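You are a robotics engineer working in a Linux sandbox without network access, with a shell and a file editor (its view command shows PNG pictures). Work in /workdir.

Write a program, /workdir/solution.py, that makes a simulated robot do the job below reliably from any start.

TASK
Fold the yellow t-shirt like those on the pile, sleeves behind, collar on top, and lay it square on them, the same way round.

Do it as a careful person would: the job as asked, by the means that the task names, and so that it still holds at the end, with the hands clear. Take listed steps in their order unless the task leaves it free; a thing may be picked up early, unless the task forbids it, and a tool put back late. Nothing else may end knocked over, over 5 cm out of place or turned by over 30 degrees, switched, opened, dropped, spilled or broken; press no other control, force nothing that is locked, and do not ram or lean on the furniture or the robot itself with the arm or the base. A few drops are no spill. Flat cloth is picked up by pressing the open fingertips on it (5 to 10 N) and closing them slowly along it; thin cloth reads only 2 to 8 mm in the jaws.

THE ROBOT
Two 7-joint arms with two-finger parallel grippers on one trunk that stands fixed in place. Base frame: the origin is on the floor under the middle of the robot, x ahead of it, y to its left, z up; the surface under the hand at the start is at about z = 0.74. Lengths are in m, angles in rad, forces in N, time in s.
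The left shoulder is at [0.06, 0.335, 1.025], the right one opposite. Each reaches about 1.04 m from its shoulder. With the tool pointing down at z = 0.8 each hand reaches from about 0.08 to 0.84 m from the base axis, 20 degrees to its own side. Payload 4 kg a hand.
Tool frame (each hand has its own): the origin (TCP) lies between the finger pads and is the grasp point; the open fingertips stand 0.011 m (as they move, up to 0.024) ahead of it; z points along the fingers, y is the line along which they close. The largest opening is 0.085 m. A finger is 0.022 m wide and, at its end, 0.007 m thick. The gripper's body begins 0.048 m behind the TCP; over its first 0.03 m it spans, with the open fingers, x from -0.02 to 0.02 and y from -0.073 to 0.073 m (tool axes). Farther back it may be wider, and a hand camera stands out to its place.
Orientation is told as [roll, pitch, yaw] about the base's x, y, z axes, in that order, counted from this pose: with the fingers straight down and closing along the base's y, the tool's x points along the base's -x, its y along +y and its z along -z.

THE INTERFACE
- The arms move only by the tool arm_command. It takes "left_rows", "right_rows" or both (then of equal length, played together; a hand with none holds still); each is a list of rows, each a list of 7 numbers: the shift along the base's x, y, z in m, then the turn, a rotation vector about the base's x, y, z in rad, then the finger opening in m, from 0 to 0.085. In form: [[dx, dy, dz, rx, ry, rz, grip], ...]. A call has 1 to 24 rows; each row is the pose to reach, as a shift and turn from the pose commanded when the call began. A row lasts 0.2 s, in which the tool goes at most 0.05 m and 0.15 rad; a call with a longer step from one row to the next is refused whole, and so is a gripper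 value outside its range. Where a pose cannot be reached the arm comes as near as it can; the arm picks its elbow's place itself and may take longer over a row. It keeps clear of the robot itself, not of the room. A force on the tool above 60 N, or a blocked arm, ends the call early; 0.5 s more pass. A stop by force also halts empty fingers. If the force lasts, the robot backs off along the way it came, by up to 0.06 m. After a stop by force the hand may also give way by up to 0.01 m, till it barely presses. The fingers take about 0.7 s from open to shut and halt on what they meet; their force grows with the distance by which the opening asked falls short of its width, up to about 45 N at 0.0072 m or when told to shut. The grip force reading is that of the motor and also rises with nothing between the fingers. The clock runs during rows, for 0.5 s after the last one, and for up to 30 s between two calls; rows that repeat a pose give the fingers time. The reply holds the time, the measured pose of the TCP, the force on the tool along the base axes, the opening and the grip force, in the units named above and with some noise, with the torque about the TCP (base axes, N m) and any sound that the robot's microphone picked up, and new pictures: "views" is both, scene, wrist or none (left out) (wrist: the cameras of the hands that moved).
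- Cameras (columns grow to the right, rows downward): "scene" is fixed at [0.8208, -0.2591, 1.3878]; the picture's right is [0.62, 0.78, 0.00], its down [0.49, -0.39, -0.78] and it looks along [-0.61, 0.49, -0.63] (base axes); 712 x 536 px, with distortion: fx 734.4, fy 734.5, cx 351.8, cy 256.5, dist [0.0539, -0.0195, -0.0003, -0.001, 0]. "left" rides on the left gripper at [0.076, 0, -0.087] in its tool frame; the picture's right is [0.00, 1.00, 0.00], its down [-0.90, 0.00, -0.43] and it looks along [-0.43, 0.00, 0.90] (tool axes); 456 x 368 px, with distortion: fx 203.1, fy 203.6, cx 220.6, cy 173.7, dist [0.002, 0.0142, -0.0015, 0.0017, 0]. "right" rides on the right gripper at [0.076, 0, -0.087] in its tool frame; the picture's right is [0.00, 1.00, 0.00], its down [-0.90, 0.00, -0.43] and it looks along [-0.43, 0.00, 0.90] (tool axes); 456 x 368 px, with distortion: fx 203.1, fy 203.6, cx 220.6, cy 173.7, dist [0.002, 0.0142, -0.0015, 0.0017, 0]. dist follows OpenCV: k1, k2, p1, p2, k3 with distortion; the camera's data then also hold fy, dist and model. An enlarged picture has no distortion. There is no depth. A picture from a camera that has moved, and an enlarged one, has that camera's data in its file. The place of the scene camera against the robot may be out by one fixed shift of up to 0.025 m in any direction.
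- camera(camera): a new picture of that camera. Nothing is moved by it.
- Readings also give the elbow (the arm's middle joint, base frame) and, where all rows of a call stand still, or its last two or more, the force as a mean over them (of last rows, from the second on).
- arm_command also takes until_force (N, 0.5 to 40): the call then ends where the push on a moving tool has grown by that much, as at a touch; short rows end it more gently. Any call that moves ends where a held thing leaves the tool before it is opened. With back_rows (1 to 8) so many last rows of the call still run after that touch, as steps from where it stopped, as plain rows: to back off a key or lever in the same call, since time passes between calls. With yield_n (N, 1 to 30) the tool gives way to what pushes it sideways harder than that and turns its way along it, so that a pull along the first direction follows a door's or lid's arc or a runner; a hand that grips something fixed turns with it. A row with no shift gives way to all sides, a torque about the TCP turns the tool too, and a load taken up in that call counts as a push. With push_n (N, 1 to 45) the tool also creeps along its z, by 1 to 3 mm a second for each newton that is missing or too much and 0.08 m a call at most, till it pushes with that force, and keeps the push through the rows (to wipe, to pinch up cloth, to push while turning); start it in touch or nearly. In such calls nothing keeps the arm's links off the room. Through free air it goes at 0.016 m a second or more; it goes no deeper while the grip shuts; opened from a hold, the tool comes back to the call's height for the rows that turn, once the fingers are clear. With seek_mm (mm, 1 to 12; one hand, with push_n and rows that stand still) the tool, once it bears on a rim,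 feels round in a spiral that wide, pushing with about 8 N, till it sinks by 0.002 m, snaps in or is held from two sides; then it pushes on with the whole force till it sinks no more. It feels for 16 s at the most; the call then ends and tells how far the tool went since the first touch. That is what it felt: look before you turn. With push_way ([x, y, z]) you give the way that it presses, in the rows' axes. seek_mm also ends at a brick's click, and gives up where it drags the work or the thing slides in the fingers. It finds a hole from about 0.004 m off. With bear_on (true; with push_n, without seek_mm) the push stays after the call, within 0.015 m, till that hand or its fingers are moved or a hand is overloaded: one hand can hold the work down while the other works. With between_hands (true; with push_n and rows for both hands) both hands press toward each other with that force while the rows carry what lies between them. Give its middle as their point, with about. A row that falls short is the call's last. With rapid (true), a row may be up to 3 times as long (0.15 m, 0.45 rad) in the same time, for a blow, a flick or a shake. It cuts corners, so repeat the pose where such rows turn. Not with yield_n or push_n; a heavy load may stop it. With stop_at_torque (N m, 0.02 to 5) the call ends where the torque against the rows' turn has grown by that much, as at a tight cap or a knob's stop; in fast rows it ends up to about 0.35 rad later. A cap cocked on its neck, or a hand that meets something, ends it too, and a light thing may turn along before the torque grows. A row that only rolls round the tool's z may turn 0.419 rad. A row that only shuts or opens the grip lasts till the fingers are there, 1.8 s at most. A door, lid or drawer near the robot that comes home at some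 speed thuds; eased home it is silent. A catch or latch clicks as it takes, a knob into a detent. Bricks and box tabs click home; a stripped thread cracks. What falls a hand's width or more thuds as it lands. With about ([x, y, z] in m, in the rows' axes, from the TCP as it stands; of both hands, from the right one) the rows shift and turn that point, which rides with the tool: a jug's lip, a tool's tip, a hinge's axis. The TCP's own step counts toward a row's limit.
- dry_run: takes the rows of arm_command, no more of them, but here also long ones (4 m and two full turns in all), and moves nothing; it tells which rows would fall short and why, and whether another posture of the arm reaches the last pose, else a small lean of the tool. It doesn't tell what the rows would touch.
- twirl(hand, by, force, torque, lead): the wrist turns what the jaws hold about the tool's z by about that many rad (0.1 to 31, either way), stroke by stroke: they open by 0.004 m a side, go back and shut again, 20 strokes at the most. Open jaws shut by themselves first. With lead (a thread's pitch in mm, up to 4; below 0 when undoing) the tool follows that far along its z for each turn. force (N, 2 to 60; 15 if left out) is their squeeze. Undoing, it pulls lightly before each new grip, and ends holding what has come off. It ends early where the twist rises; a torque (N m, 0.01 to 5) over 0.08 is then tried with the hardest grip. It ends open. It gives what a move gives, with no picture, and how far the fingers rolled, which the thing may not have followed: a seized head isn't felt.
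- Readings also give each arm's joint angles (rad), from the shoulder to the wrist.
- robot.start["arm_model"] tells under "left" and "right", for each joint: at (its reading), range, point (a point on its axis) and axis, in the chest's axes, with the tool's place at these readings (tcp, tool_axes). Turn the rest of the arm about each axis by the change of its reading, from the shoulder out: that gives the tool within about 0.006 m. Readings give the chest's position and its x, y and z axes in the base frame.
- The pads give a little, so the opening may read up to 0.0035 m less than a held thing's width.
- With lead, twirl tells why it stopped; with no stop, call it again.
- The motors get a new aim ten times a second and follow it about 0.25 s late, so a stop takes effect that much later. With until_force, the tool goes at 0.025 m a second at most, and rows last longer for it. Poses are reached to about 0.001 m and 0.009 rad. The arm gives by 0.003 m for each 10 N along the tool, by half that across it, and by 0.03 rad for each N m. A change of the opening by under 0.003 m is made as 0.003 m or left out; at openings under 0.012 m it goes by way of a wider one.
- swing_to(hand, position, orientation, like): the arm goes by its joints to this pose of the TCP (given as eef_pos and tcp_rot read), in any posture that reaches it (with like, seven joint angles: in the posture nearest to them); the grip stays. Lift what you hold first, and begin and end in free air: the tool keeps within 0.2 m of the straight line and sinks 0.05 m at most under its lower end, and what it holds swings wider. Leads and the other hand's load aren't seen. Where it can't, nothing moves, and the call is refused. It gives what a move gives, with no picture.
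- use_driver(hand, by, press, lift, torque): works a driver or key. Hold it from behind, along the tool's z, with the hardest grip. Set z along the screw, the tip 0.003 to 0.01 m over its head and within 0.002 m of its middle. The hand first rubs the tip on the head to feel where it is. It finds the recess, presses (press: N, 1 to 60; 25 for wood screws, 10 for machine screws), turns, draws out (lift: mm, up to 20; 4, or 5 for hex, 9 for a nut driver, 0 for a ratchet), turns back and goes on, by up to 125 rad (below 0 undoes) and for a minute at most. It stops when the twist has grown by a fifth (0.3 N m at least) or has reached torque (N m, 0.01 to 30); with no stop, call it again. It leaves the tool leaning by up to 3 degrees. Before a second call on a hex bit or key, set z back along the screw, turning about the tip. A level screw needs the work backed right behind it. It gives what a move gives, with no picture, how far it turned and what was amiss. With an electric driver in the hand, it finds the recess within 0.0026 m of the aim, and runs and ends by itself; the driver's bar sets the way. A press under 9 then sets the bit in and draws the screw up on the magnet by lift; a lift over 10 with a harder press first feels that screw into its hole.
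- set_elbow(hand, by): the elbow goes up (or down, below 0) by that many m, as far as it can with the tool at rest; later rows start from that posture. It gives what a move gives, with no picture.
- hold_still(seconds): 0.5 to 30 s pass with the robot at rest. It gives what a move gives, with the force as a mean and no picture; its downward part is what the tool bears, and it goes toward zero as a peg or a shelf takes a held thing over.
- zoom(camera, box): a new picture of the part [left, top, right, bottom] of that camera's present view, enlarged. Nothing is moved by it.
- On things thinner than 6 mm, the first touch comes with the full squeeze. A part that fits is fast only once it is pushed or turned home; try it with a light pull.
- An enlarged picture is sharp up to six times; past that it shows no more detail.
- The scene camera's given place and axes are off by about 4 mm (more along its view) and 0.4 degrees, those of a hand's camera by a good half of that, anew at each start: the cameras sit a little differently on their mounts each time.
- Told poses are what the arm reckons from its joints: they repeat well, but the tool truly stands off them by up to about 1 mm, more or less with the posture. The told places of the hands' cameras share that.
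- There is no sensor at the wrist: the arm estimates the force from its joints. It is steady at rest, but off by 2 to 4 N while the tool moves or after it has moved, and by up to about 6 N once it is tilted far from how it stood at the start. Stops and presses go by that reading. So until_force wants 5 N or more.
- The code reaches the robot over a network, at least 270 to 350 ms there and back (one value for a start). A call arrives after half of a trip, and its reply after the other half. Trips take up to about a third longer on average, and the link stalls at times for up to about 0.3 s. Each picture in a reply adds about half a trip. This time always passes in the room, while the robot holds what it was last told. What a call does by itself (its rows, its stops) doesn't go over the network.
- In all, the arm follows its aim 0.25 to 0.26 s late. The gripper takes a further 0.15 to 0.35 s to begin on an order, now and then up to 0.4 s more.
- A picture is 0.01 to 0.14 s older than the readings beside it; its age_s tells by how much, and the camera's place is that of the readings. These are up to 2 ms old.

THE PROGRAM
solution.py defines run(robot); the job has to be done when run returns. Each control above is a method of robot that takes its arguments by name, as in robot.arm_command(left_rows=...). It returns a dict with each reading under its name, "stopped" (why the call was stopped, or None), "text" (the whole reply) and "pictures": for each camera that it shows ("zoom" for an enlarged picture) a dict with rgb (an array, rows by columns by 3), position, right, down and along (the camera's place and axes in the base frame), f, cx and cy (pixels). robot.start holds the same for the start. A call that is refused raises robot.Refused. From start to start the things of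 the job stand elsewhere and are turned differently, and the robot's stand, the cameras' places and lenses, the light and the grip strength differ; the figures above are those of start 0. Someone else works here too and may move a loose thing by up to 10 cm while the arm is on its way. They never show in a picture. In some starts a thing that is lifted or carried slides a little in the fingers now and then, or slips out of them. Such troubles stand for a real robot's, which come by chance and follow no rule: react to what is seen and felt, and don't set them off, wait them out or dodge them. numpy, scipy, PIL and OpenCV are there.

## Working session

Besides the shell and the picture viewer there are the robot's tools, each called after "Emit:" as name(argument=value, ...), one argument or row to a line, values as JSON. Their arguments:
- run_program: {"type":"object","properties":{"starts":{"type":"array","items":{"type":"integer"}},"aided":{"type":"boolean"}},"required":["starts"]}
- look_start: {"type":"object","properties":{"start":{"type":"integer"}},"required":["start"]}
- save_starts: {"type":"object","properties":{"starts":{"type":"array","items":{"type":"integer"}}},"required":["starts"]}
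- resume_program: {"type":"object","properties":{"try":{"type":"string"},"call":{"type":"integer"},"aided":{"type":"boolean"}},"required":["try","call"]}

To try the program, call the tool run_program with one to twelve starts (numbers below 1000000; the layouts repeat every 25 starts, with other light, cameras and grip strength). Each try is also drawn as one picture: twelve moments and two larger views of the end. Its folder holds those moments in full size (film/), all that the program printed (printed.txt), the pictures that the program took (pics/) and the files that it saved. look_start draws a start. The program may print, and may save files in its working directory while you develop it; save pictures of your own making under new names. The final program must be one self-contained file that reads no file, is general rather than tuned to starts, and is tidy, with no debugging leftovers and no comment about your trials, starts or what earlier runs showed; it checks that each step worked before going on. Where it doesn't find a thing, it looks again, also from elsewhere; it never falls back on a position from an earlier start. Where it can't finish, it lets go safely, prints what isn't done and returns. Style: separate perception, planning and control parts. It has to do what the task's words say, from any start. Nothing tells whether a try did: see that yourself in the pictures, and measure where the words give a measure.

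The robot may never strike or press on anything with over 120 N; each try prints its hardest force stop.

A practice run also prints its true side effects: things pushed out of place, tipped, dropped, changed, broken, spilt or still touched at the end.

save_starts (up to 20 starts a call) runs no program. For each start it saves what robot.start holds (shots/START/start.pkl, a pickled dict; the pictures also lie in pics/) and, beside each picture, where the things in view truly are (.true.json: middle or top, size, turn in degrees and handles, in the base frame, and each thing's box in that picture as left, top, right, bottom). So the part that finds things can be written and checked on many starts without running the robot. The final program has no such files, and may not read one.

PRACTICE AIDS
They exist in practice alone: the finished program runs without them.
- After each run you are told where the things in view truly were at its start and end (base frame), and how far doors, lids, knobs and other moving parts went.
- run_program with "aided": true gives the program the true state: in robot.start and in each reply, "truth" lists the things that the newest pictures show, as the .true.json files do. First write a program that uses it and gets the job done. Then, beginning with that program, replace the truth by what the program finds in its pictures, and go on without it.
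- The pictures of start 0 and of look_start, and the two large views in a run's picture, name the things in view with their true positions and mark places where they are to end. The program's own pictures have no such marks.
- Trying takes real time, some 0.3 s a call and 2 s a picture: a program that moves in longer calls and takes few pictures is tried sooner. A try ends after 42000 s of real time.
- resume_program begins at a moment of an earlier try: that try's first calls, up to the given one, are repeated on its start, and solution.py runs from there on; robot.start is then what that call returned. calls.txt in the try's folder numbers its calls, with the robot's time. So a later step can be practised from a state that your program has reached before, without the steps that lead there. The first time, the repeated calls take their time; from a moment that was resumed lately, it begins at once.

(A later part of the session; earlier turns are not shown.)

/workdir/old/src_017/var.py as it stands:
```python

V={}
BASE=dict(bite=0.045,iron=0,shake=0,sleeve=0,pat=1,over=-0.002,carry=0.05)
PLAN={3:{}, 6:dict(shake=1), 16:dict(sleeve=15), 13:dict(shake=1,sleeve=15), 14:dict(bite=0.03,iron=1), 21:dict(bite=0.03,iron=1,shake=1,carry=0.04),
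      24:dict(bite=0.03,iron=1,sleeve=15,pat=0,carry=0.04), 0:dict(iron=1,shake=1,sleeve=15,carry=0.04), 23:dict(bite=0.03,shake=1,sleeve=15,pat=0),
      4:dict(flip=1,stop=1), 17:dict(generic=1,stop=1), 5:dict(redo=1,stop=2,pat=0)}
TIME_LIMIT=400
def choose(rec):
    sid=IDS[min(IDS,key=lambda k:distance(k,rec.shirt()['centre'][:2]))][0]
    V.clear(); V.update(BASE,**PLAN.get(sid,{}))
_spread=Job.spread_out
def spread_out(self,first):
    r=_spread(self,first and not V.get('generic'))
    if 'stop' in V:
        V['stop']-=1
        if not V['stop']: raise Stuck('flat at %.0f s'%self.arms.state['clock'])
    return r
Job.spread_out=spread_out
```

```bash
cd /workdir; cat src/c_plan.py src/d_arms.py
```

```text
# ======================================================================== planning
# A pose is [x, y, z, turn, lean x, lean y, opening], with angles in degrees. The fingers point down,
# leaning by so much toward x and y. The camera is on the side of the heading turn, and the fingers
# close across that heading.

UPPER_ARM, FOREARM, HAND = 0.421, 0.314, 0.31
FINGERTIP = 0.02
REACH = 0.975

Site = namedtuple('Site', 'y near hem')
Plan = namedtuple('Plan', 'grips path spots')


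def swing_rotation(lean):
    return Rotation.from_rotvec(at(-across(lean), 0), degrees=True)


def tool_axes(pose):
    return (swing_rotation(pose[4:6]) * Rotation.from_euler('z', pose[3], degrees=True)).as_matrix() @ np.diag([1.0, -1.0, -1.0])


def pointing(lean):
    angle = np.radians(np.linalg.norm(lean))
    return at(unit(lean) * np.sin(angle), -np.cos(angle))


def fingertips(pose):
    return pose[:3] + FINGERTIP * pointing(pose[4:6])


def tilt_of(pose):
    """How far the fingers lean toward the camera's side."""
    return float(pose[4:6] @ direction(pose[3]))


def bearing(hand, point):
    return heading(np.asarray(point[:2]) - SHOULDER[hand][:2])


def unwrapped(hand, point, turn, most=180):
    towards = bearing(hand, point)
    return towards + np.clip(wrap(turn - towards), -most, most)


def strain(hand, tips, lean):
    """Above 0 where the arm would be too stretched, too folded or its wrist too bent."""
    z = pointing(lean)
    wrist = tips - (HAND + FINGERTIP) * z - SHOULDER[hand]
    d = np.linalg.norm(wrist)
    if not 0.27 < d < 0.70:
        return max(d - 0.70, 0.27 - d) * 10
    a = (UPPER_ARM ** 2 - FOREARM ** 2 + d * d) / (2 * d)
    elbow = wrist / d * a + unit([0, 0, 1] - wrist * wrist[2] / d ** 2) * np.sqrt(UPPER_ARM ** 2 - a * a)
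    return max(np.degrees(np.arccos(np.clip(unit(wrist - elbow) @ z, -1, 1))) / 108 - 1, 0)


def reaching(hand, tips, turn, wished, opening):
    """The pose that has the fingertips at a point; the hand leans on from the lean wished as far as its reach needs."""
    out = direction(bearing(hand, tips))
    leans = (wished + extra * out for extra in sorted(range(-40, 91, 2), key=abs))
    lean = min((lean for lean in leans if np.linalg.norm(lean) < 90), key=lambda lean: strain(hand, tips, lean))
    return np.array([*tips - FINGERTIP * pointing(lean), unwrapped(hand, tips, turn, 135), *lean, opening])


def holding(hand, xy, z, turn, tilt=0, opening=0.0):
    return reaching(hand, at(xy, z), turn, tilt * direction(turn), opening)


def moved(hand, pose, shift, opening=None):
    return reaching(hand, fingertips(pose) + shift, pose[3], pose[4:6], pose[6] if opening is None else opening)


def level_angles(hand, tips, turn, tilt):
    """The turn and tilt nearest to those wished in which both fingertips reach a point at one height."""
    turn, towards = unwrapped(hand, tips, turn, 130), bearing(hand, tips)
    options = [(t, k) for t in np.linspace(turn, towards, 13) for k in tilt + np.arange(-60, 61, 3) if -21 <= k <= 58]
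    return min(options, key=lambda o: 1000 * strain(hand, tips, o[1] * direction(o[0])) + abs(o[0] - turn) + abs(o[1] - tilt))


def pinching(hand, xy, z, turn, tilt=0, opening=0.04):
    """The pose in which the open fingertips press on cloth that lies on a surface at height z."""
    turn, tilt = level_angles(hand, at(xy, z), turn, tilt)
    ahead = 0.024 - 0.93 * (0.0572 - np.sqrt(0.0572 ** 2 - (max(opening, 0.01) / 2 - 0.005) ** 2))
    sin, cos = np.sin(np.radians(tilt)), np.cos(np.radians(tilt))
    back = ahead * sin - 0.011 * cos * np.clip(tilt / 15, -1, 1)
    return np.array([*np.asarray(xy) - direction(turn) * back, z + 0.001 + ahead * cos + 0.011 * abs(sin),
                     turn, *tilt * direction(turn), opening])


def viewing(hand, xy, z=1.22, tilt=12, turn=0):
    return holding(hand, xy, z, turn, tilt, 0.085)


def shifted(pose, shift, opening=None):
    return np.array([*pose[:3] + shift, *pose[3:6], pose[6] if opening is None else opening])


def raised(hand, pose, rise):
    return moved(hand, pose, [0, 0, rise])


def abreast(middle, half, z, tilt=0):
    """Poses for both hands, side by side about a point."""
    points = {hand: np.add(middle, [0, SIDE[hand] * half]) for hand in HANDS}
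    return {hand: holding(hand, xy, z, 0.6 * bearing(hand, xy), tilt) for hand, xy in points.items()}


def work_site(table, pile):
    """Where the shirt is folded: its middle line between the pile and the table's end, and its near and far limits."""
    y = np.clip(0, max(pile.origin[1] + 0.39, table.left - 0.5), table.left - 0.28)
    return Site(y, max(table.front, 0.235) + 0.07, np.clip(0.83, table.front + 0.505, table.front + TABLE_DEPTH - 0.06))


def end_grip(hand, outline, way):
    """The pinch on the end of a heap that reaches farthest in a direction."""
    return pinching(hand, tip(outline, way, 0.005), TABLE_Z, heading(way), -12, 0.045)


def end_ways(outline, slant):
    """The directions in which the hands look for two opposite ends of a heap, at a slant to its length."""
    way = direction(heading(long_axis(outline)) + slant)
    return {hand: way * (side if way[1] > 0 else -side) for hand, side in SIDE.items()}


def outer_grip(outline):
    """The hand and the pinch for the point in reach that sticks out of a heap most."""
    middle = centre(outline)
    options = [(hand, point) for point in outline[::10] for hand in HANDS]
    hand, point = max(options, key=lambda o: distance(o[1], middle) - 0.05 * abs(bearing(*o)) / 90
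                      - 3 * max(distance(at(o[1], TABLE_Z), SHOULDER[o[0]]) - 0.85, 0))
    return hand, pinching(hand, point + 0.005 * unit(middle - point), TABLE_Z, heading(point - middle), -12, 0.045)


def hem_grips(hem):
    """The pinches just inside the two corners of a hem."""
    line = unit(hem.left - hem.right)
    spots = [hem.left + 0.015 * (hem.inward - line), hem.right + 0.015 * (hem.inward + line)]
    facing = np.sign(line[1])
    return {hand: pinching(hand, xy, TABLE_Z, heading(-facing * hem.inward)) for hand, xy in zip(HANDS, spots[::int(facing) or 1])}


def side_grips(shirt, same, bite):
    """The hand of one side takes the hem's corner there, and the other hand the end of the sleeve; gives points and pinches."""
    frame, side, other = shirt.frame, SIDE[same], OTHER[same]
    u, v = frame.local(shirt.outline).T
    corner = shirt.outline[np.argmax(u + side * v)] - 0.014 * frame.axis - 0.008 * side * frame.left
    sleeve = tip(shirt.outline[u < 0.24], side * frame.left, 0.010)
    return {same: (corner, pinching(same, corner, TABLE_Z, bearing(same, corner), 0, bite)),
            other: (sleeve, pinching(other, sleeve, TABLE_Z, bearing(other, sleeve), 39, bite))}


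def plan_side_fold(shirt, same, half):
    """Fold what stands out on one side over a line half the folded width from the middle."""
    frame, side = shirt.frame, SIDE[same]
    grips, spots = {}, {}
    for hand, (xy, grip) in side_grips(shirt, same, 0.022).items():
        u, v = frame.local(xy)
        line = half + (0.003 if hand == same else V['line'])
        if side * v > line + 0.02:
            gathered = grip[6] / 4 * abs(direction(grip[3]) @ frame.axis)
            grips[hand], spots[hand] = grip, frame.point(u, side * (2 * line + gathered) - v)
    path = []
    for share, rise in ((0.08, 0.45), (0.28, 0.9), (0.5, 1.0), (0.72, 0.85), (0.92, 0.3), (1.0, 0.0)):
        path.append({'step': 0.04})
        for hand, grip in grips.items():
            start, end = fingertips(grip), at(spots[hand], TABLE_Z + 0.022)
            tips = start + share * (end - start)
            path[-1][hand] = holding(hand, tips[:2], tips[2] + rise * max(distance(start, end) / 4, 0.02), grip[3], tilt_of(grip))
    return Plan(grips, path, spots)


def plan_turning_over(shirt, site):
    """Lift a flat shirt by its left side and lay it down toward the right, like a page."""
    grips = {hand: grip for hand, (_, grip) in side_grips(shirt, 'left', 0.045).items()}

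    def both(y, z):
        return {hand: holding(hand, [fingertips(grip)[0], site.y + y], z, grip[3], tilt_of(grip)) for hand, grip in grips.items()}
    return Plan(grips, [both(0.16, 0.85), both(0.12, 1.17), both(0.17, 1.15), both(-0.17, 0.80), both(-0.2, 0.765)], None)


def plan_half_fold(strip):
    """Take the shoulders, with the fingers closing along the strip, and carry them over to the hem."""
    frame = strip.frame
    u, v = frame.local(strip.outline).T
    shoulders = {}
    for hand, side in SIDE.items():
        off = side * min(V['off'], flanks(strip, side)[0] - 0.013)
        shoulders[hand] = u[abs(v - off) < 0.004].min() + V['bite'] / 2 - 0.007, off
    grips = {hand: pinching(hand, frame.point(*shoulders[hand]), TABLE_Z, frame.heading + 90 * SIDE[hand], 0, V['bite']) for hand in HANDS}
    start = np.mean([shoulder[0] for shoulder in shoulders.values()])
    end = strip.length - start - 0.002 - V['short']
    stations = ((start + 0.02, 0.045), (start + 0.09, 0.12), (start + 0.17, 0.165), (end - 0.143, 0.155), (end - 0.048, 0.065), (end, V['sweep'][0]))
    path = [{hand: holding(hand, frame.point(along, shoulders[hand][1] - 0.003 * SIDE[hand]), TABLE_Z + rise, grip[3], tilt_of(grip))
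             for hand, grip in grips.items()} for along, rise in stations]
    path[-1] = {hand: raised(hand, pose, 0.022 * np.sin(np.radians(abs(pose[4:6] @ frame.axis)))) for hand, pose in path[-1].items()}
    return Plan(grips, path, None)


def plan_laying(outline, packet, pile, top):
    """Lift the folded shirt by its far corners, set its fold on the pile's near edge and lay the rest down away from it."""
    source, target = packet.frame, pile.frame
    u, v = source.local(outline).T
    turns = {'left': np.clip(bearing('left', target.point(0.095, 0.08)) - target.heading, -70, -35), 'right': 70}
    tilts = {'left': 48, 'right': 45}
    bite, places, grips = V['carry'], {}, {}
    for hand, side in SIDE.items():
        far = u[abs(side * v - 0.08) < 0.008].max(initial=0)
        flank = (side * v)[abs(u - far + 0.025) < 0.012].max(initial=0)
        spot = source.point(far - 0.022, side * (min(flank, 0.11) - 0.023))
        turn, tilt = level_angles(hand, at(spot, TABLE_Z), source.heading + turns[hand], tilts[hand])
        closing = Frame(spot, side * across(direction(turn)))
        ahead, aside = closing.local(outline).T
        spot = closing.point(ahead[abs(aside) < 0.008].max() + 0.005 - bite / 2, 0)
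        places[hand], grips[hand] = source.local(spot), pinching(hand, spot, TABLE_Z, turn, tilt, bite)
        if V['roll']:
            g = grips[hand]; lean = g[4:6] - V['roll'] * closing.axis
            grips[hand] = np.array([*fingertips(g) - FINGERTIP * pointing(lean) + [0, 0, 0.003], g[3], *lean, g[6]])
    start = np.mean([place[0] for place in places.values()])
    hang = start + packet.length / 2
    near = -pile.length / 2 - 0.008
    end = near + hang

    def point(frame, hand, along):
        return frame.point(along + places[hand][0] - start, places[hand][1] - SIDE[hand] * V['slack'] - 0.004)

    def both(frame, along, z, step=0.047):
        return {'step': step, **{hand: holding(hand, point(frame, hand, along), z, grip[3] - source.heading + frame.heading, tilt_of(grip))
                                 for hand, grip in grips.items()}}
    path = [both(source, start - 0.015, TABLE_Z + 0.05), both(source, start - 0.08, TABLE_Z + 0.15), both(source, start - 0.17, top + hang + 0.05),
            both(target, near + 0.003, top + hang + 0.04, 0.035), both(target, near, top + hang + 0.005, 0.035),
            both(target, end - hang / 2, top + hang * 0.58, 0.035), both(target, end - 0.02, top + 0.045, 0.035), both(target, end, top + 0.02, 0.035)]
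    return Plan(grips, path, {hand: point(target, hand, end) for hand in HANDS})


def patting(hands, xy, z):
    """The hand and the pose that lay the fingers flattest over a point."""
    for tilt, turn, hand in product((75, 69, 63, 57, 51, 45, 36, 27), (0, -25, 25, -50, 50), hands):
        way = direction(bearing(hand, xy) + turn)
        tips = at(xy + 0.035 * way, z + 0.011)
        wrist = tips - (HAND + FINGERTIP) * pointing(tilt * way)
        if distance(wrist + [0, 0, 0.08], SHOULDER[hand]) > 0.32 and not any(strain(hand, tips + [0, 0, rise], tilt * way) for rise in (0, 0.08)):
            return hand, np.array([*tips - FINGERTIP * pointing(tilt * way), heading(way), *tilt * way, 0.04])
    return None, None


def push_poses(contact, normal, shift):
    """Waypoints in which the right hand's open fingers, side by side and leaning clear, push a side of the pile; or None."""
    ahead = abs(wrap(heading(normal) - bearing('right', contact + shift / 2))) < 90
    turn = unwrapped('right', contact, heading(normal if ahead else -normal))
    tilts = sorted(range(6, 49, 3), key=lambda tilt: abs(tilt - 21)) if ahead else range(-6, 37, 3)
    start, end = contact - 0.045 * normal, contact + shift - 0.011 * normal
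    ways = []
    for xy, rise, step in ((start, 0.05, 0.047), (start, 0.006, 0.025), (contact - 0.02 * normal, 0.006, 0.047),
                           (end, 0.006, 0.02), (end - 0.03 * normal, 0.01, 0.047)):
        tilt = next((tilt for tilt in tilts if not strain('right', at(xy, TABLE_Z + 0.015), tilt * direction(turn))), None)
        if tilt is None:
            return None
        lean = tilt * direction(turn)
        tips = at(xy, TABLE_Z + rise + 0.011 * abs(np.sin(np.radians(tilt))))
        ways.append({'right': np.array([*tips - 0.011 * pointing(lean), turn, *lean, 0.085]), 'step': step})
    return ways


def next_push(pile, target):
    """The waypoints of the next push that brings the pile toward a target, and the pile after it; or None."""
    frame = pile.frame
    error = target - frame.origin
    sides = [(sign * normal, size / 2 + 0.005) for normal, size in ((frame.axis, pile.length), (frame.left, pile.width)) for sign in (1, -1)]
    for normal, half in sorted(sides, key=lambda side: -side[0] @ error):
        way = direction(heading(normal) + np.clip(wrap(heading(error) - heading(normal)), -20, 20))
        shift = way * min(error @ way, error @ normal / (way @ normal))
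        ways = error @ normal > 0.01 and push_poses(frame.origin - way * half / (way @ normal), normal, shift)
        if ways:
            return ways, pile._replace(frame=Frame(frame.origin + shift, frame.axis))
    return None


def can_push(pile, target, table, keep_off):
    """Whether two pushes slide the pile there, on the table and clear of some points."""
    for _ in range(2):
        push = distance(pile.frame.origin, target) > 0.015 and next_push(pile, target)
        if push:
            pile = push[1]
            if (corners(pile.frame, pile.length, pile.width)[:, 0].min() < table.front - 0.01
                    or abs(pile.frame.local(keep_off)).max(1).min() < 0.15):
                return False
    return distance(pile.frame.origin, target) <= 0.015


def in_reach(frame, slack=0.0):
    """Whether the left hand reaches all along the left side of a pile, and passes in front of the right arm there."""
    stretch = max(distance(at(frame.point(u, 0.08), z), SHOULDER['left']) for u, z in ((0.095, 0.79), (-0.11, 1.0)))
    nearest = 0.25 + 0.0065 * frame.heading + 0.6 * max(-0.5 - frame.origin[1], 0)
    return stretch < REACH + slack and frame.origin[0] > nearest - slack and abs(frame.heading) < 55


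def place_in_reach(pile, table, keep_off):
    """The nearest place in reach of both hands to which the pile can be pushed, and from which it can be pushed back."""
    frame = pile.frame
    shifts = np.mgrid[-0.3:0.151:0.01, 0:0.451:0.01].reshape(2, -1).T.round(3)
    for shift in sorted(shifts, key=lambda s: np.hypot(1.2 * s[0], s[1]) + 0.4 * min(abs(s @ frame.axis), abs(s @ frame.left))):
        place = pile._replace(frame=Frame(frame.origin + shift, frame.axis))
        if (in_reach(place.frame) and can_push(pile, place.frame.origin, table, keep_off)
                and can_push(place, frame.origin, table, [[0, 0]])):
            return place.frame.origin
    return None


# ======================================================================== control

class Spoiled(Exception):
    """A step went wrong, and the shirt has to be spread out anew."""


class Stuck(Exception):
    """The job cannot be finished."""


class Arms:
    """Moves of the two arms, told as poses and waypoints."""

    TOLD = np.diag([-1.0, 1.0, -1.0])

    def __init__(self, robot):
        self.robot = robot
        self.state = robot.start
        self.opening = {hand: 0.085 for hand in HANDS}
        self.farthest = np.inf

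    def axes(self, hand):
        return Rotation.from_euler('xyz', self.state[hand + '_tcp_rot']).as_matrix() @ self.TOLD

    def pose(self, hand):
        position, axes = self.state[hand + '_eef_pos'], self.axes(hand)
        lean = unit(axes[:2, 2]) * np.degrees(np.arccos(np.clip(-axes[2, 2], -1, 1)))
        turn = heading(swing_rotation(lean).inv().apply(axes[:, 0]))
        return np.array([*position, unwrapped(hand, position, turn), *lean, self.opening[hand]])

    def shut(self):
        return [hand for hand in HANDS if self.opening[hand] < 0.005]

    def holds(self, hand):
        return self.state[hand + '_opening'] > 0.0012

    def push_up(self, hand):
        return self.state[hand + '_wrist_force'][2]

    def photo(self, hand):
        return self.robot.camera(camera=hand)['pictures'][hand]

    def close_up(self, hand, picture, points):
        return self.robot.zoom(camera=hand, box=zoom_box(picture, points))['pictures']['zoom']

    def swing(self, hand, pose):
        """Go to a pose by the joints, into a posture with the elbow up and the wrist unwound; by rows if that is refused."""
        angles = Rotation.from_matrix(tool_axes(pose) @ self.TOLD).as_euler('xyz')
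        like = [-SIDE[hand] * float(np.radians(bearing(hand, pose))), 0.4, 0.0, 1.5, 0.0, 1.0, 0.0]
        try:
            self.state = self.robot.swing_to(hand=hand, position=pose[:3].tolist(), orientation=angles.tolist(), like=like)
        except self.robot.Refused:
            note('refused')
            self.move({hand: pose})

    def unwind(self, hand):
        """Bring an empty hand's arm back into its plain posture if it has wound itself up."""
        joints = self.state[hand + '_joint angles']
        if abs(joints[2]) < 1.7 and abs(joints[4]) < 1.5:
            return
        note('unwind', hand, joints)
        here, other = self.pose(hand), self.pose(OTHER[hand])
        xy = [0.47, SIDE[hand] * max(min(SIDE[hand] * here[1], 0.45), SIDE[hand] * other[1] + 0.28)]
        self.move({hand: holding(hand, xy, 0.95, bearing(hand, xy), 30, here[6])})
        self.swing(hand, holding(hand, xy, 0.98, bearing(hand, xy), 15))

    def go(self, poses):
        """Take empty hands to poses in free air."""
        for hand in poses:
            self.unwind(hand)
        self.move(poses)

    def track(self, ways):
        """Poses row by row through waypoints, which name hands and may set 'rows' or 'step'; kept off the wall."""
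        now = {hand: self.pose(hand) for hand in HANDS if any(hand in way for way in ways)}
        track = []
        for way in ways:
            goal = {hand: way.get(hand, pose) for hand, pose in now.items()}
            goal = {hand: shifted(pose, [min(self.farthest - fingertips(pose)[0], 0), 0, 0]) for hand, pose in goal.items()}
            step, count = way.get('step', 0.047), way.get('rows', 1)
            for hand in now:
                turns = Rotation.from_matrix([tool_axes(pose) for pose in np.linspace(now[hand], goal[hand], 7)])
                count = max(count, distance(now[hand][:3], goal[hand][:3]) / step,
                            6 * (turns[1:] * turns[:-1].inv()).magnitude().max() / 0.14)
            count = int(np.ceil(count))
            track += [{hand: now[hand] + (goal[hand] - now[hand]) * k / count for hand in now} for k in range(1, count + 1)]
            now = goal
        return track

    def rows(self, hand, poses):
        origin, axes = self.pose(hand)[:3], self.axes(hand)
        return [[*(pose[:3] - origin).tolist(), *Rotation.from_matrix(tool_axes(pose) @ axes.T).as_rotvec().tolist(),
                 float(np.clip(pose[6], 0, 0.085))] for pose in poses]

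    def move(self, *ways, **options):
        """Follow waypoints, going on past rows that fall short; False if the arms were stopped."""
        misses = 0
        while ways and misses < 6:
            track = self.track(ways)
            part, hands = track[:24], list(track[0])
            rows = {hand + '_rows': self.rows(hand, [row[hand] for row in part]) for hand in hands}
            self.state = self.robot.arm_command(**rows, **options)
            gaps = [max(distance(self.pose(hand)[:3], row[hand][:3]) for hand in hands) for row in part]
            arrived = gaps[-1] < 0.015 and not self.state['stopped']
            last = len(part) - 1 if arrived else int(np.argmin(gaps))
            self.opening.update({hand: part[last][hand][6] for hand in hands})
            if self.state['stopped']:
                return False
            misses += not arrived
            ways = track[last + 1:] if arrived or len(track) == 1 else track[min(last + 1 + misses, len(track) - 1):]
        return True

    def carry(self, *ways, **options):
        """Follow waypoints with pinched cloth, and make sure that it is still held."""
        if not self.move(*ways, **options):
            raise Spoiled(f"the arms were stopped: {self.state['stopped']}")
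        if not all(self.holds(hand) for hand in self.shut()):
            raise Spoiled('the cloth slipped out of the fingers')

    def deliver(self, *ways):
        """Carry cloth to where it is to be released, and make sure that the hands got there."""
        self.carry(*ways)
        if any(distance(self.pose(hand)[:3], ways[-1][hand][:3]) > 0.04 for hand in self.shut()):
            raise Spoiled('the hands did not get to their place')

    def touch(self, hand, pose, clearance, force):
        """Lower a hand toward a pose until it bears on something, and lift it again; gives how far above the pose that was."""
        above = {hand: shifted(pose, [0, 0, clearance])}
        self.move({hand: raised(hand, pose, clearance + 0.05)}, above)
        before = self.push_up(hand)
        self.move({hand: pose}, until_force=force)
        height = self.pose(hand)[2] - pose[2] + max(self.push_up(hand) - before, 0) / 10000
        note('touch', height, self.push_up(hand) - before)
        self.move(above, {hand: raised(hand, pose, clearance + 0.05)})
        return height

    def press(self, grips, least):
        """Set the fingertips down at the grips and correct their height until each presses gently."""
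        before = {hand: self.push_up(hand) for hand in grips}
        if not self.move({**{hand: shifted(pose, [0, 0, 0.02]) for hand, pose in grips.items()}, 'step': 0.035}, {**grips, 'rows': 2}):
            return False
        for _ in range(2):
            forces = {hand: self.push_up(hand) - before[hand] for hand in grips}
            note('press', {h: round(f, 1) for h, f in forces.items()})
            if all(least < force < 16 for force in forces.values()):
                break
            self.move({hand: shifted(self.pose(hand), [0, 0, np.clip((force - 9) / 2500, -0.004, 0.004) - force / 3300])
                       for hand, force in forces.items()})
        return True

    def pinch(self, grips, middle, least=2.5):
        """Press the fingertips on the cloth and shut them; an empty hand tries again nearer to the cloth's middle."""
        for _ in range(3):
            if not self.press(grips, least):
                break
            self.move({hand: shifted(self.pose(hand), 0, 0.0) for hand in grips})
            grips = {hand: shifted(pose, at(0.008 * unit(middle - pose[:2]), 0)) for hand, pose in grips.items() if not self.holds(hand)}
            if not grips:
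                return True
            note('empty', *grips)
            self.move({hand: shifted(self.pose(hand), [0, 0, 0.04]) for hand in grips},
                      {**{hand: shifted(pose, [0, 0, 0.04]) for hand, pose in grips.items()}, 'rows': 4})
        return False

    def let_go(self, hands, onward=(0, 0), rise=0.03, spread=0.0):
        """Open the fingers, draw them on a little so that the cloth drops flat, and lift them."""
        poses = {hand: self.pose(hand) for hand in hands}
        drawn = {hand: moved(hand, pose, at(onward + SIDE[hand] * spread * across(onward), rise), 0.035) for hand, pose in poses.items()}
        self.move({hand: shifted(pose, [0, 0, 0.001], 0.035) for hand, pose in poses.items()},
                  {**{hand: shifted(pose, [0, 0, 0.003], 0.035) for hand, pose in poses.items()}, 'rows': 4},
                  {**drawn, 'step': 0.025 if rise < 0.02 else 0.047},
                  {hand: raised(hand, pose, 0.11 - rise) for hand, pose in drawn.items()})

    def smooth_open(self, spots, z, opening):
        """Set pinched cloth down on a surface at height z and open the fingers along it, which spreads the pinch."""
        now = {hand: self.pose(hand) for hand in spots}

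        def low(z, opening, rows=1):
            return {**{hand: pinching(hand, xy, z, now[hand][3], tilt_of(now[hand]), opening) for hand, xy in spots.items()}, 'rows': rows}
        self.move(low(z, 0.0, 2))
        if not self.move(low(z, 0.02, 2), low(z, opening, 5), low(z, opening, 2), low(z + 0.05, opening),
                         {hand: raised(hand, low(z, opening)[hand], 0.12) for hand in spots}):
            self.let_go(spots)

    def stroke_open(self, spots, outward, z0, z1, opening):
        now = {hand: self.pose(hand) for hand in spots}

        def low(z, opening, out=0.0, **more):
            return {**{hand: pinching(hand, xy + out * outward[hand], z, now[hand][3], tilt_of(now[hand]), opening) for hand, xy in spots.items()}, **more}
        self.move(low(z0, 0.0, rows=2))
        if not self.move(low(z0, 0.02, rows=2), low(z0, opening, rows=3), low(z0, opening, rows=2), low(z1, opening), low(z1, opening, 1.0, step=0.015),
                         {hand: raised(hand, low(z1, opening, 1.0)[hand], 0.11) for hand in spots}):
            self.let_go(spots)

    def shake(self, width=0.06):
        """Shake what hangs from the hands to and fro."""
        poses = {hand: self.pose(hand) for hand in self.shut()}
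        self.carry(*({**{hand: shifted(pose, [dx, 0, 0]) for hand, pose in poses.items()}, 'step': 0.14}
                     for dx in width * np.array([1, -1, 1, -1, 1, -1, 0, 0, 0])), rapid=True)

    def pull_taut(self, middle, z, most):
        """Draw the hands apart until the cloth between them is taut; gives the half distance at which it barely is."""
        self.move(abreast(middle, most, z, 15), until_force=5)
        left, right = (fingertips(self.pose(hand)) for hand in HANDS)
        tension = np.subtract(self.state['left_wrist_force'], self.state['right_wrist_force']) @ unit(right - left) / 2
        note('taut', distance(left, right) / 2, tension)
        return distance(left, right) / 2 - max(tension - 1.5, 0) / 600
```

```bash
cd /workdir; cat src/e_job.py; cat dev/var.py dev/rec.py dev/ids.py
```

```text
class Job:
    """The steps of the job, each checked by a look before the next one."""

    def __init__(self, robot):
        self.arms = Arms(robot)
        self.site = Site(0.0, 0.3, 0.83)
        self.table = self.pile = self.home = self.outline = self.pictures = None
        self.top = TABLE_Z + 0.04
        self.doubted = self.laid = False
        self.undone = 'the shirt is not spread out'

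    # ---- looking

    def parked(self, hand):
        return {hand: viewing(hand, [0.42, SIDE[hand] * max(0.35, SIDE[hand] * self.site.y + 0.42)], 1.15)}

    def survey(self):
        """Find the table, the pile and the loose shirt."""
        pictures = []
        for x, left, right in ((0.5, 0.25, -0.4), (0.42, 0.0, -0.65), (0.6, 0.5, -0.15)):
            views = {'left': viewing('left', [x, left], tilt=15), 'right': viewing('right', [x, right], tilt=15)}
            for hand in HANDS if self.arms.pose('right')[1] < left - 0.45 else HANDS[::-1]:
                self.arms.swing(hand, views[hand])
            pictures += [self.arms.photo(hand) for hand in HANDS]
            self.table = find_table(pictures)
            patches = sorted(outlines(cloth_mask(pictures, TABLE_Z + 0.025)), key=lambda patch: -fit_box(patch, (1, 0)).fill)
            if self.table and len(patches) > 1:
                for k, patch in enumerate(patches):
                    if self.find_pile(fit_box(patch, (1, 0))):
                        self.outline = max(patches[:k] + patches[k + 1:], key=area)
                        self.site = work_site(self.table, self.pile.frame)
                        self.arms.farthest = self.table.front + TABLE_DEPTH - 0.03
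                        note('table', self.table, self.site)
                        return
        raise Stuck('the pile and the shirt were not found')

    def find_pile(self, box):
        """Whether a patch is the pile: square, with a collar on top. If so, note which way it lies and feel its height."""
        self.pile = box
        outline, box, close_up = self.look_at_pile()
        boxes = [fit_box(outline, axis) for axis in (box.frame.axis, box.frame.left, -box.frame.axis, -box.frame.left)]
        clarity = [find_collar(close_up, self.level(), far_edge(box)).clarity for box in boxes]
        self.pile = boxes[int(np.argmax(clarity))]
        note('pile', np.array(clarity), self.pile.frame.origin, self.pile.frame.heading, *self.pile[1:])
        if max(clarity) < 1.6 or self.pile.fill < 0.8:
            return False
        self.top = self.feel_top()
        return True

    def feel_top(self):
        middle = self.pile.frame.origin
        return TABLE_Z + 0.002 + self.arms.touch('right', pinching('right', middle, TABLE_Z, bearing('right', middle)), 0.09, 5)

    def level(self):
        """The height at which the pile shows its outline."""
        return self.top + (0.014 if self.laid else -0.004)

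    def look_at_pile(self):
        """Look at the pile with the right hand's camera; gives its outline, its box and a close picture."""
        note('stage', 'pile')
        frame, z = self.pile.frame, self.level()
        out = direction(0.5 * bearing('right', frame.origin))
        for height in (1.12, 1.25):
            self.arms.go({**self.parked('left'), 'right': viewing('right', frame.origin - 0.08 * out, height, 24, heading(out))})
            picture = self.arms.photo('right')
            patches = [patch for patch in outlines(cloth_mask([picture], z)) if distance(centre(patch), frame.origin) < 0.2]
            if patches:
                outline = min(patches, key=lambda patch: distance(centre(patch), frame.origin))
                box = fit_box(outline, frame.axis)
                if distance(box.frame.origin, frame.origin) < 0.04 or height > 1.2:
                    return outline, box, self.arms.close_up('right', picture, [at(xy, z) for xy in corners(box.frame, 0.27, 0.27)])
                frame = box.frame
        raise Stuck('the pile is not in sight')

    def locate_pile(self):
        self.pile = self.pile._replace(frame=self.look_at_pile()[1].frame)

    def seek(self, middle, z=TABLE_Z + 0.005):
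        """Look for the shirt beside the pile with both hands' cameras, around a point and then from farther apart."""
        apart = 0.17
        for _ in range(3):
            self.arms.go({hand: viewing(hand, [np.clip(middle[0] - 0.07, 0.42, 0.62), middle[1] + SIDE[hand] * apart]) for hand in HANDS})
            self.pictures = {hand: self.arms.photo(hand) for hand in HANDS}
            note('zoom')
            off_pile = (abs(self.pile.frame.local(GRID)) > (self.pile.length / 2 + 0.03, self.pile.width / 2 + 0.03)).any(-1)
            patches = outlines(cloth_mask(self.pictures.values(), z) & off_pile)
            apart = 0.17 if patches else apart + 0.12
            if patches:
                self.outline = max(patches, key=area)
                cut = cut_off(self.outline, self.pictures.values(), z)
                note('cut', len(cut))
                if len(cut) < 5:
                    break
                middle = (centre(self.outline) + cut.mean(0)) / 2
        return bool(patches)

    def look(self, middle=None, z=TABLE_Z + 0.005):
        """Take the shirt's outline anew, around where it was unless told otherwise."""
        if self.arms.state['clock'] > TIME_LIMIT:
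            raise Stuck('the tries are used up')
        if not self.seek(centre(self.outline) if middle is None else middle, z):
            raise Stuck('the shirt is not in sight')

    def collar_at(self, edge, z):
        """The front neckline at an edge of the shirt, from close pictures at the place of the last look."""
        region = [at(xy, z) for xy in corners(Frame(edge.point(-0.05, 0), edge.axis), 0.18, 0.24)]
        collar = max((find_collar(self.arms.close_up(hand, picture, region), z, edge) for hand, picture in self.pictures.items()),
                     key=lambda collar: collar.clarity)
        note('collar', collar.clarity, edge.local(collar.point))
        return collar

    # ---- taking hold

    def hover(self, grips, height=0.10, in_turn=False):
        """Bring the hands over their grips; gives their pictures."""
        note('stage', 'hover')
        note('grips', *grips.values())
        for hands in [[hand] for hand in grips] if in_turn else [grips]:
            self.arms.move({hand: raised(hand, grips[hand], height) for hand in hands})
        return {hand: self.arms.photo(hand) for hand in grips}

    def pinch(self, grips, least=2.5):
        if self.arms.pinch(grips, centre(self.outline), least):
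            return True
        self.arms.let_go(grips)
        return False

    def take(self, grips, least=2.5, in_turn=False):
        """Pinch the shirt if it still lies as it was seen; False, with the hands empty, if it is not held."""
        pictures = self.hover(grips, in_turn=in_turn)
        self.doubted = not self.doubted and any(has_moved(pictures[hand], self.outline, fingertips(grips[hand])[:2]) for hand in grips)
        return not self.doubted and self.pinch(grips, least)

    def take_side(self, shirt, same, grips):
        """Take a side of the shirt, for which the other hand reaches across behind the hand of that side."""
        other = OTHER[same]
        self.arms.move({other: holding(other, shirt.frame.point(0.13, SIDE[other] * 0.12), 0.92, SIDE[same] * 40, 27, 0.022)})
        return self.take(grips, in_turn=True)

    def uncross(self, shirt, hand):
        self.arms.move({hand: holding(hand, shirt.frame.point(0.12, SIDE[hand] * 0.2), 0.95, 0, 20, 0.05)})

    def set_down(self):
        """Lay whatever the hands still hold on the work site, and open them."""
        hands = self.arms.shut()
        holders = [hand for hand in hands if self.arms.holds(hand)]
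        if hands:
            height = max(1.1, *(self.arms.pose(hand)[2] for hand in hands))
            high, low = abreast([self.site.near + 0.25, self.site.y], 0.12, height), abreast([self.site.near + 0.1, self.site.y], 0.12, 0.79)
            self.arms.move({hand: raised(hand, self.arms.pose(hand), height - self.arms.pose(hand)[2]) for hand in hands}, high)
            self.arms.move({hand: low[hand] for hand in holders or hands})
            self.arms.let_go(hands)

    # ---- spreading out

    def hang_out(self):
        """Lift the shirt by one pinch, from the table or off the pile, shake its folds out and trail it down across the site."""
        site = self.site
        note('stage', 'heap')
        if not self.laid and self.seek([site.near + 0.2, site.y]):
            hand, grip = outer_grip(self.outline)
        elif self.laid or self.feel_top() > self.top + 0.005:
            self.outline = corners(self.pile.frame, self.pile.length, self.pile.width)
            shoulder = self.pile.frame.point(0.055, -0.055)
            hand, grip = 'right', pinching('right', shoulder, self.top + 0.016, bearing('right', shoulder), 0, 0.045)
        else:
            raise Stuck('the shirt is not in sight')
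        self.laid = False
        self.arms.go(self.parked(OTHER[hand]))
        self.hover({hand: grip})
        if not self.pinch({hand: grip}):
            raise Spoiled('the shirt could not be taken')
        self.arms.carry({hand: moved(hand, grip, [0, 0, 0.45], 0.0)}, {hand: holding(hand, [site.near + 0.3, site.y - SIDE[hand] * 0.1], 1.33, 0, 20)})
        self.arms.shake()
        self.arms.carry({hand: holding(hand, [site.near + 0.05, site.y + SIDE[hand] * 0.22], 0.77, 0)})
        self.arms.let_go([hand])

    def open_out(self, ways):
        """Take the shirt's ends in two directions, stretch it between them and trail it down toward the robot."""
        arms, site = self.arms, self.site
        grips = {hand: end_grip(hand, self.outline, ways[hand]) for hand in HANDS}
        for hand, picture in self.hover(grips, 0.13).items():
            edge = np.vstack([np.zeros((0, 2)), *outlines(cloth_mask([picture], TABLE_Z + 0.005), 0.002)])
            edge = edge[np.linalg.norm(edge - tip(self.outline, ways[hand], 0), axis=1) < 0.035]
            if len(edge) < 10:
                return False
            grips[hand] = end_grip(hand, edge, ways[hand])
        if not self.pinch(grips):
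            return False
        top = [site.near + 0.15 if V['reverse'] else site.near + 0.40, site.y]
        middle = (np.mean([grip[:2] for grip in grips.values()], axis=0) + top) / 2
        arms.carry({hand: shifted(grip, [0, 0, 0.06], 0.0) for hand, grip in grips.items()},
                   {hand: holding(hand, middle + [0, 0.145 * side], 1.0, 35 * side) for hand, side in SIDE.items()},
                   abreast(top, 0.14, 1.26, 15))
        half = arms.pull_taut(top, 1.26, 0.26)
        if V['reverse']:
            x = site.near + 0.04
            arms.carry(abreast([x, site.y], half, 1.2, 12), abreast([x, site.y], half, 1.15, 9), abreast([x + 0.36, site.y], half, 0.78), abreast([x + 0.40, site.y], half - 0.012, 0.765))
        else:
            arms.carry(abreast(top, half, 1.15, 9), abreast([site.near + 0.04, site.y], half, 0.78), abreast([site.near, site.y], half - 0.012, 0.765))
        arms.let_go(HANDS)
        return True

    def spread_by_hem(self, hem):
        """Let the shirt hang from the corners of its hem and trail it down, collar first, away from the robot."""
        arms, site = self.arms, self.site
        grips = hem_grips(hem)
        if not self.take(grips):
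            return False
        top = [0.50, site.y]
        arms.carry({hand: shifted(grip, [0, -0.015 * SIDE[hand], 0.06], 0.0) for hand, grip in grips.items()},
                   abreast(top, distance(hem.left, hem.right) / 2 - 0.045, 1.27, 15))
        half = arms.pull_taut(top, 1.27, HEM_WIDTH / 2 + 0.02)
        start = max(site.hem - SHIRT_LENGTH - 0.16, 0.21)
        neck = site.hem - SHIRT_LENGTH - 0.02
        stations = ((start, 1.25), (start + 0.21, 1.08), (neck + 0.30, 1.02), (site.hem - 0.07, 0.795))
        note('stage', 'hang'); arms.photo('scene')
        arms.carry(*(abreast([x, site.y], half, z, np.clip(60 * (z - 1.0), 0, 15)) for x, z in stations),
                   {**abreast([site.hem - 0.015, site.y], half, 0.752), 'step': 0.03})
        arms.let_go(HANDS, (0.02, 0))
        return True

    def turn_over(self, shirt):
        plan = plan_turning_over(shirt, self.site)
        if self.take_side(shirt, 'left', plan.grips):
            self.arms.carry(*plan.path)
            self.arms.let_go(HANDS, (0, -0.02))
        self.uncross(shirt, 'right')

    def spread_out(self, middle, slant):
        """Bring the shirt to lie flat on its front with the hem away from the robot, by its ends and its hem in turn."""
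        site = self.site
        for _ in range(3):
            note('stage', 'heap')
            self.look(middle)
            if self.open_out(end_ways(self.outline, slant)):
                break
        by_hem = 0
        for k in range(8):
            note('stage', 'spread' if by_hem else 'opened')
            self.look([site.hem - 0.25 if by_hem else site.near + 0.2, site.y])
            hem = find_hem(self.outline, 180 if V['reverse'] and not by_hem else 0)
            shirt = hem and measure_shirt(self.outline, -hem.inward)
            note('shirt', *((hem.flaw, shirt.frame.heading, shirt.length, shirt.width, area(self.outline), lies_flat(shirt)) if hem else ()))
            if hem and lies_flat(shirt) and abs(shirt.frame.heading) < 12 and abs(shirt.frame.origin[1] - site.y) < 0.06:
                if self.collar_at(Frame(shirt.frame.origin, -shirt.frame.axis), TABLE_Z + 0.005).clarity < 1.0 and not V.pop('flip', 0):
                    return shirt
                self.turn_over(shirt)
                by_hem = 0
            elif hem and by_hem < (2 if hem.flaw < 0.022 else 1):
                by_hem += self.spread_by_hem(hem)
            elif area(self.outline) < 0.6 * SHIRT_LENGTH * HEM_WIDTH:
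                break
            elif self.open_out({hand: direction(115 * SIDE[hand]) for hand in HANDS}):
                by_hem = 0
        raise Spoiled('the shirt does not lie flat')

    # ---- folding

    def pat(self, hands, points, z):
        """Press puffed cloth down at some points with the flat of the fingers."""
        last = None
        for xy in points:
            hand, pose = patting(hands, xy, z)
            note('pat', hand, pose)
            if hand:
                if hand != last:
                    self.arms.go(self.parked(OTHER[hand]))
                self.arms.touch(hand, pose, 0.05, 8)
                hands, last = [hand], hand

    def fold_side(self, shirt, same):
        """Fold one side, with its sleeve, onto the back; gives the shirt with its frame on the middle of the strip to be."""
        side, half = SIDE[same], self.pile.width / 2
        for _ in range(3):
            plan = plan_side_fold(shirt, same, half)
            if plan.grips and self.take_side(shirt, same, plan.grips):
                self.arms.deliver(*plan.path)
                self.arms.smooth_open(plan.spots, TABLE_Z + 0.003, 0.06)
                hand = OTHER[same]
                if V['wipe'] and hand in plan.spots:
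                    u, g = shirt.frame.local(plan.spots[hand])[0], plan.grips[hand]
                    self.arms.move(*({hand: pinching(hand, shirt.frame.point(u, side * v), TABLE_Z + z, g[3], tilt_of(g), 0.035), 'step': step}
                                     for v, z, step in ((0.10, 0.07, 0.047), (0.10, V['wipe'], 0.03), (0.0, V['wipe'], 0.02), (-0.01, 0.1, 0.047))))
            self.uncross(shirt, OTHER[same])
            note('stage', 'side' if same == 'left' else 'strip')
            self.look()
            shirt = recentred(measure_shirt(self.outline, shirt.frame.axis), half)
            offsets = flanks(shirt, side) - half
            note('flanks', offsets, shirt.length, shirt.width)
            if offsets.min() < -0.04 or shirt.length < SHIRT_LENGTH - 0.04:
                break
            if offsets.max() < 0.035:
                return shirt
        raise Spoiled(f'the {same} side is not folded straight')

    def fold_in_half(self, strip):
        """Flatten the sleeves and fold the collar end over onto the hem; gives the folded shirt's box."""
        self.pat(HANDS, [strip.frame.point(0.13, v) for v in (0.045, -0.045)], TABLE_Z + 0.004)
        for _ in range(3):
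            note('stage', 'strip2')
            self.look()
            strip = measure_shirt(self.outline, strip.frame.axis)
            plan = plan_half_fold(strip)
            if self.take(plan.grips):
                break
        else:
            raise Spoiled('the shoulders could not be taken')
        self.arms.deliver(*plan.path)
        self.arms.let_go(HANDS, V['sweep'][1] * strip.frame.axis, 0.0, V['sweep'][2])
        note('stage', 'folded')
        self.look(strip.frame.point(0.7 * strip.length, 0), TABLE_Z + 0.01)
        packet = fit_box(self.outline, strip.frame.axis)
        self.check(self.outline, packet, self.collar_at(far_edge(packet), TABLE_Z + 0.015))
        return packet

    def check(self, outline, box, collar):
        fault = fault_of(outline, box, collar, self.pile)
        if fault:
            raise Spoiled(fault)

    # ---- laying on the pile

    def slide_pile(self, target, near_enough):
        """Push the pile along the table, looking after each push, until it is near enough to a target."""
        for _ in range(4):
            push = distance(target, self.pile.frame.origin) > near_enough and next_push(self.pile, target)
            if not push:
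                break
            note('push', push[0][2]['right'], push[1].frame.origin - self.pile.frame.origin)
            ways, self.pile = push
            self.arms.move({'right': raised('right', ways[0]['right'], 0.13)})
            self.arms.move(*ways)
            self.arms.move({'right': raised('right', self.arms.pose('right'), 0.15)})
            self.locate_pile()

    def bring_pile_in_reach(self):
        self.locate_pile()
        if not in_reach(self.pile.frame, 0.015):
            self.home = self.pile.frame.origin if self.home is None else self.home
            place = place_in_reach(self.pile, self.table, self.outline)
            if place is not None:
                self.slide_pile(place, 0.02)
        if not in_reach(self.pile.frame, 0.04):
            raise Stuck('the pile cannot be brought within reach of both hands')

    def put_pile_back(self):
        if self.home is not None:
            self.slide_pile(self.home, 0.025)

    def check_pile(self):
        outline, box, close_up = self.look_at_pile()
        collar = find_collar(close_up, self.level(), far_edge(box))
        note('laid', self.pile.frame.local(box.frame.origin), box.frame.heading - self.pile.frame.heading, overhang(outline, self.pile))
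        self.check(outline, box, collar)

    def lay(self, packet):
        """Carry the folded shirt onto the pile, pat it down and put the pile back."""
        for _ in range(3):
            self.bring_pile_in_reach()
            plan = plan_laying(self.outline, packet, self.pile, self.top)
            if self.take(plan.grips, 4.5):
                break
            self.look(z=TABLE_Z + 0.01)
            packet = fit_box(self.outline, packet.frame.axis)
        else:
            raise Spoiled('the folded shirt could not be taken')
        frame = self.pile.frame
        self.arms.carry(*plan.path[:2])
        note('stage', 'lifted'); self.arms.photo('left'); self.arms.photo('right')
        self.arms.deliver(*plan.path[2:])
        if V['release']:
            z0, z1, opening, length, angle = V['release']
            self.arms.stroke_open(plan.spots, {hand: length * direction(frame.heading + angle * SIDE[hand]) for hand in HANDS}, self.top + z0, self.top + z1, opening)
        else:
            self.arms.smooth_open(plan.spots, self.top + 0.003, V['carry'] + 0.015)
        self.laid = True
        note('rename', 'laid')
        self.check_pile()
        if V.pop('redo', 0):
            raise Spoiled('test')
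        self.pat(['right'], [frame.point(-0.02, v) for v in (0.045, -0.045)], self.top + 0.006)
        note('rename', 'back')
        self.put_pile_back()
        note('rename', 'patted')
        self.check_pile()

    # ---- the whole job

    def attempt(self, first):
        self.undone = 'the shirt is not spread out'
        if not first:
            self.set_down()
            self.hang_out()
            self.put_pile_back()
        shirt = self.spread_out(None, -33) if first else self.spread_out([self.site.near + 0.2, self.site.y], 0)
        self.undone = 'the shirt is not folded'
        for hand in HANDS:
            shirt = self.fold_side(shirt, hand)
        packet = self.fold_in_half(shirt)
        self.undone = 'the folded shirt does not lie neatly on the pile'
        self.lay(packet)

    def run(self):
        self.survey()
        for k in range(6):
            try:
                return self.attempt(k == 0 and not V.get('generic'))
            except Spoiled as reason:
                print(f'Attempt {k + 1} failed: {reason}.')
                if self.arms.state['clock'] > TIME_LIMIT - 40:
                    break
        raise Stuck('the tries are used up')

    def give_up(self):
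        """Let go, and put the pile back where it stood."""
        self.set_down()
        with suppress(Stuck):
            self.put_pile_back()


def run(robot):
    job = Job(robot)
    try:
        job.run()
    except (Stuck, robot.Refused) as reason:
        print(f'Not done: {job.undone}, as {reason}.')
        job.give_up()
    job.arms.go({**job.parked('left'), **job.parked('right')})
V={}
BASE=dict(carry=0.05,roll=0,slack=0.006,release=(0.010,0.010,0.035,0.04,45),bite=0.04,short=0.010,line=0.013,sweep=(0.023,0.045,0),
          off=0.088,reverse=1,wipe=0)
B=dict(carry=0.056,roll=5)
PLAN={0:{}, 8:B, 17:dict(reverse=0,wipe=0.012), 21:{}, 23:dict(reverse=0,wipe=0.008,**B), 24:{},
      6:B, 5:{}, 4:dict(reverse=0,wipe=0.012), 14:dict(reverse=0,wipe=0.008), 10:B, 3:{}}
TIME_LIMIT=300
def choose(rec):
    sid=IDS[min(IDS,key=lambda k:distance(k,rec.shirt()['centre'][:2]))][0]
    V.clear(); V.update(BASE,**PLAN.get(sid,PLAN[0]))
class End(BaseException): pass
def _end(self,*a): raise End()
Job.hang_out=_end
_check=Job.check
def check(self,outline,box,collar):
    f=fault_of(outline,box,collar,self.pile)
    if f: note('fault',f)
    if self.laid: raise End()
Job.check=check

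# ---- practice harness (not part of the final program)
import time as _time, pickle as _pickle, traceback as _tb
LAST={}; SHOW=True
class Recorder:
    def __init__(s,robot):
        s._r=robot; s.start=robot.start; s.Refused=robot.Refused; s.t0=_time.time(); s.n=0; s.calls=[]
        s.f=open('log.txt','w'); s.truth=robot.start.get('truth'); s.clock=0; s.stage='survey'
    def note(s,*a):
        if a[0]=='zoom':
            s.zoom(camera='left', box=[150, 5, 410, 215]); s.zoom(camera='right', box=[30, 5, 290, 215]); return
        if a[0]=='rename': s.rename=a[1]; return
        if a[0]=='stage':
            if a[1]=='pile' and getattr(s,'__dict__').get('rename'): a=('stage',s.rename)
            s.stage=a[1]
        if a[0] in('fault','laid','packet','empty','flanks') and SHOW: print(' '.join(str(np.round(x,3).tolist()) if isinstance(x,(np.ndarray,float)) else str(x) for x in a) if a[0]!='flanks' else f'fl {a[1].min():.3f} {a[1].max():.3f}',end='; ')
        LAST[a[0]]=a[1:]
        s.f.write('## '+' '.join(str(np.round(x,3).tolist()) if isinstance(x,(np.ndarray,float)) else str(x) for x in a)+'\n'); s.f.flush()
    def shirt(s):
        return next((t for t in s.truth or [] if t['name']=='yellow t-shirt'),None)
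    def __getattr__(s,name):
        def call(**k):
            r=getattr(s._r,name)(**k); s.n+=1
            if r.get('truth') and any(t['name']=='yellow t-shirt' for t in r['truth']): s.truth=r['truth']
            s.clock=r.get('clock',s.clock)
            s.calls.append((name,k,{a:b for a,b in r.items() if a!='pictures'},_time.time()-s.t0,s.stage))
            o={a:(len(b) if a.endswith('rows') else b) for a,b in k.items() if a!='views'}
            s.f.write(f"{s.n} [{_time.time()-s.t0:.0f}s {r.get('clock')}] {name} {o}\n")
            if name not in ('camera','zoom','dry_run'):
                for h in ('left','right'):
                    s.f.write(f"   {h[0]} {r[h+'_eef_pos']} {np.round(np.degrees(r[h+'_tcp_rot'])).astype(int).tolist()} F{r[h+'_wrist_force']} o{r[h+'_opening']} {r[h+'_gripper_force']} q{np.round(r[h+'_joint angles'],1).tolist()}\n")
            if name not in ('camera','zoom'):
                for l in r['text'].split('\n'):
                    if not l.startswith(('left_','right_','clock','chest')) and 'joints allow' not in l: s.f.write('   ! '+l+'\n')
            t=s.shirt()
            if t and name=='camera': s.f.write(f"   T {t.get('own_corners')} n{t.get('neck')} open{t.get('lies_open')} top{t.get('top_z')}\n")
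            s.f.flush()
            return r
        return call
_run=run
def run(robot):
    global note
    rec=Recorder(robot); note=rec.note
    try: choose(rec); _run(rec)
    except End: pass
    except Exception:
        rec.f.write(_tb.format_exc()); print(_tb.format_exc()[-400:])
    rec.f.close(); _pickle.dump(rec.calls,open('calls.pkl','wb'))
IDS={(0.563, 0.125): (0, 0.272, 0.436), (0.523, -0.071): (1, 0.288, 0.188), (0.474, -0.135): (2, 0.188, 0.238), (0.527, -0.245): (3, 0.284, 0.094), (0.604, 0.136): (4, 0.384, 0.436), (0.567, 0.45): (5, 0.368, 0.734), (0.621, -0.036): (6, 0.386, 0.34), (0.398, -0.117): (7, 0.234, 0.19), (0.43, 0.047): (8, 0.18, 0.336), (0.532, -0.112): (9, 0.276, 0.19), (0.46, -0.139): (10, 0.184, 0.24), (0.485, -0.164): (11, 0.24, 0.188), (0.608, -0.041): (12, 0.388, 0.34), (0.473, -0.043): (13, 0.186, 0.242), (0.45, 0.037): (14, 0.162, 0.336), (0.412, -0.17): (15, 0.224, 0.188), (0.562, -0.183): (16, 0.336, 0.194), (0.479, 0.072): (17, 0.24, 0.392), (0.621, -0.224): (18, 0.334, 0.142), (0.544, -0.084): (19, 0.282, 0.288), (0.483, -0.147): (20, 0.234, 0.234), (0.494, 0.033): (21, 0.234, 0.392), (0.598, -0.093): (22, 0.346, 0.288), (0.516, -0.032): (23, 0.28, 0.34), (0.623, 0.055): (24, 0.384, 0.338)}
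```

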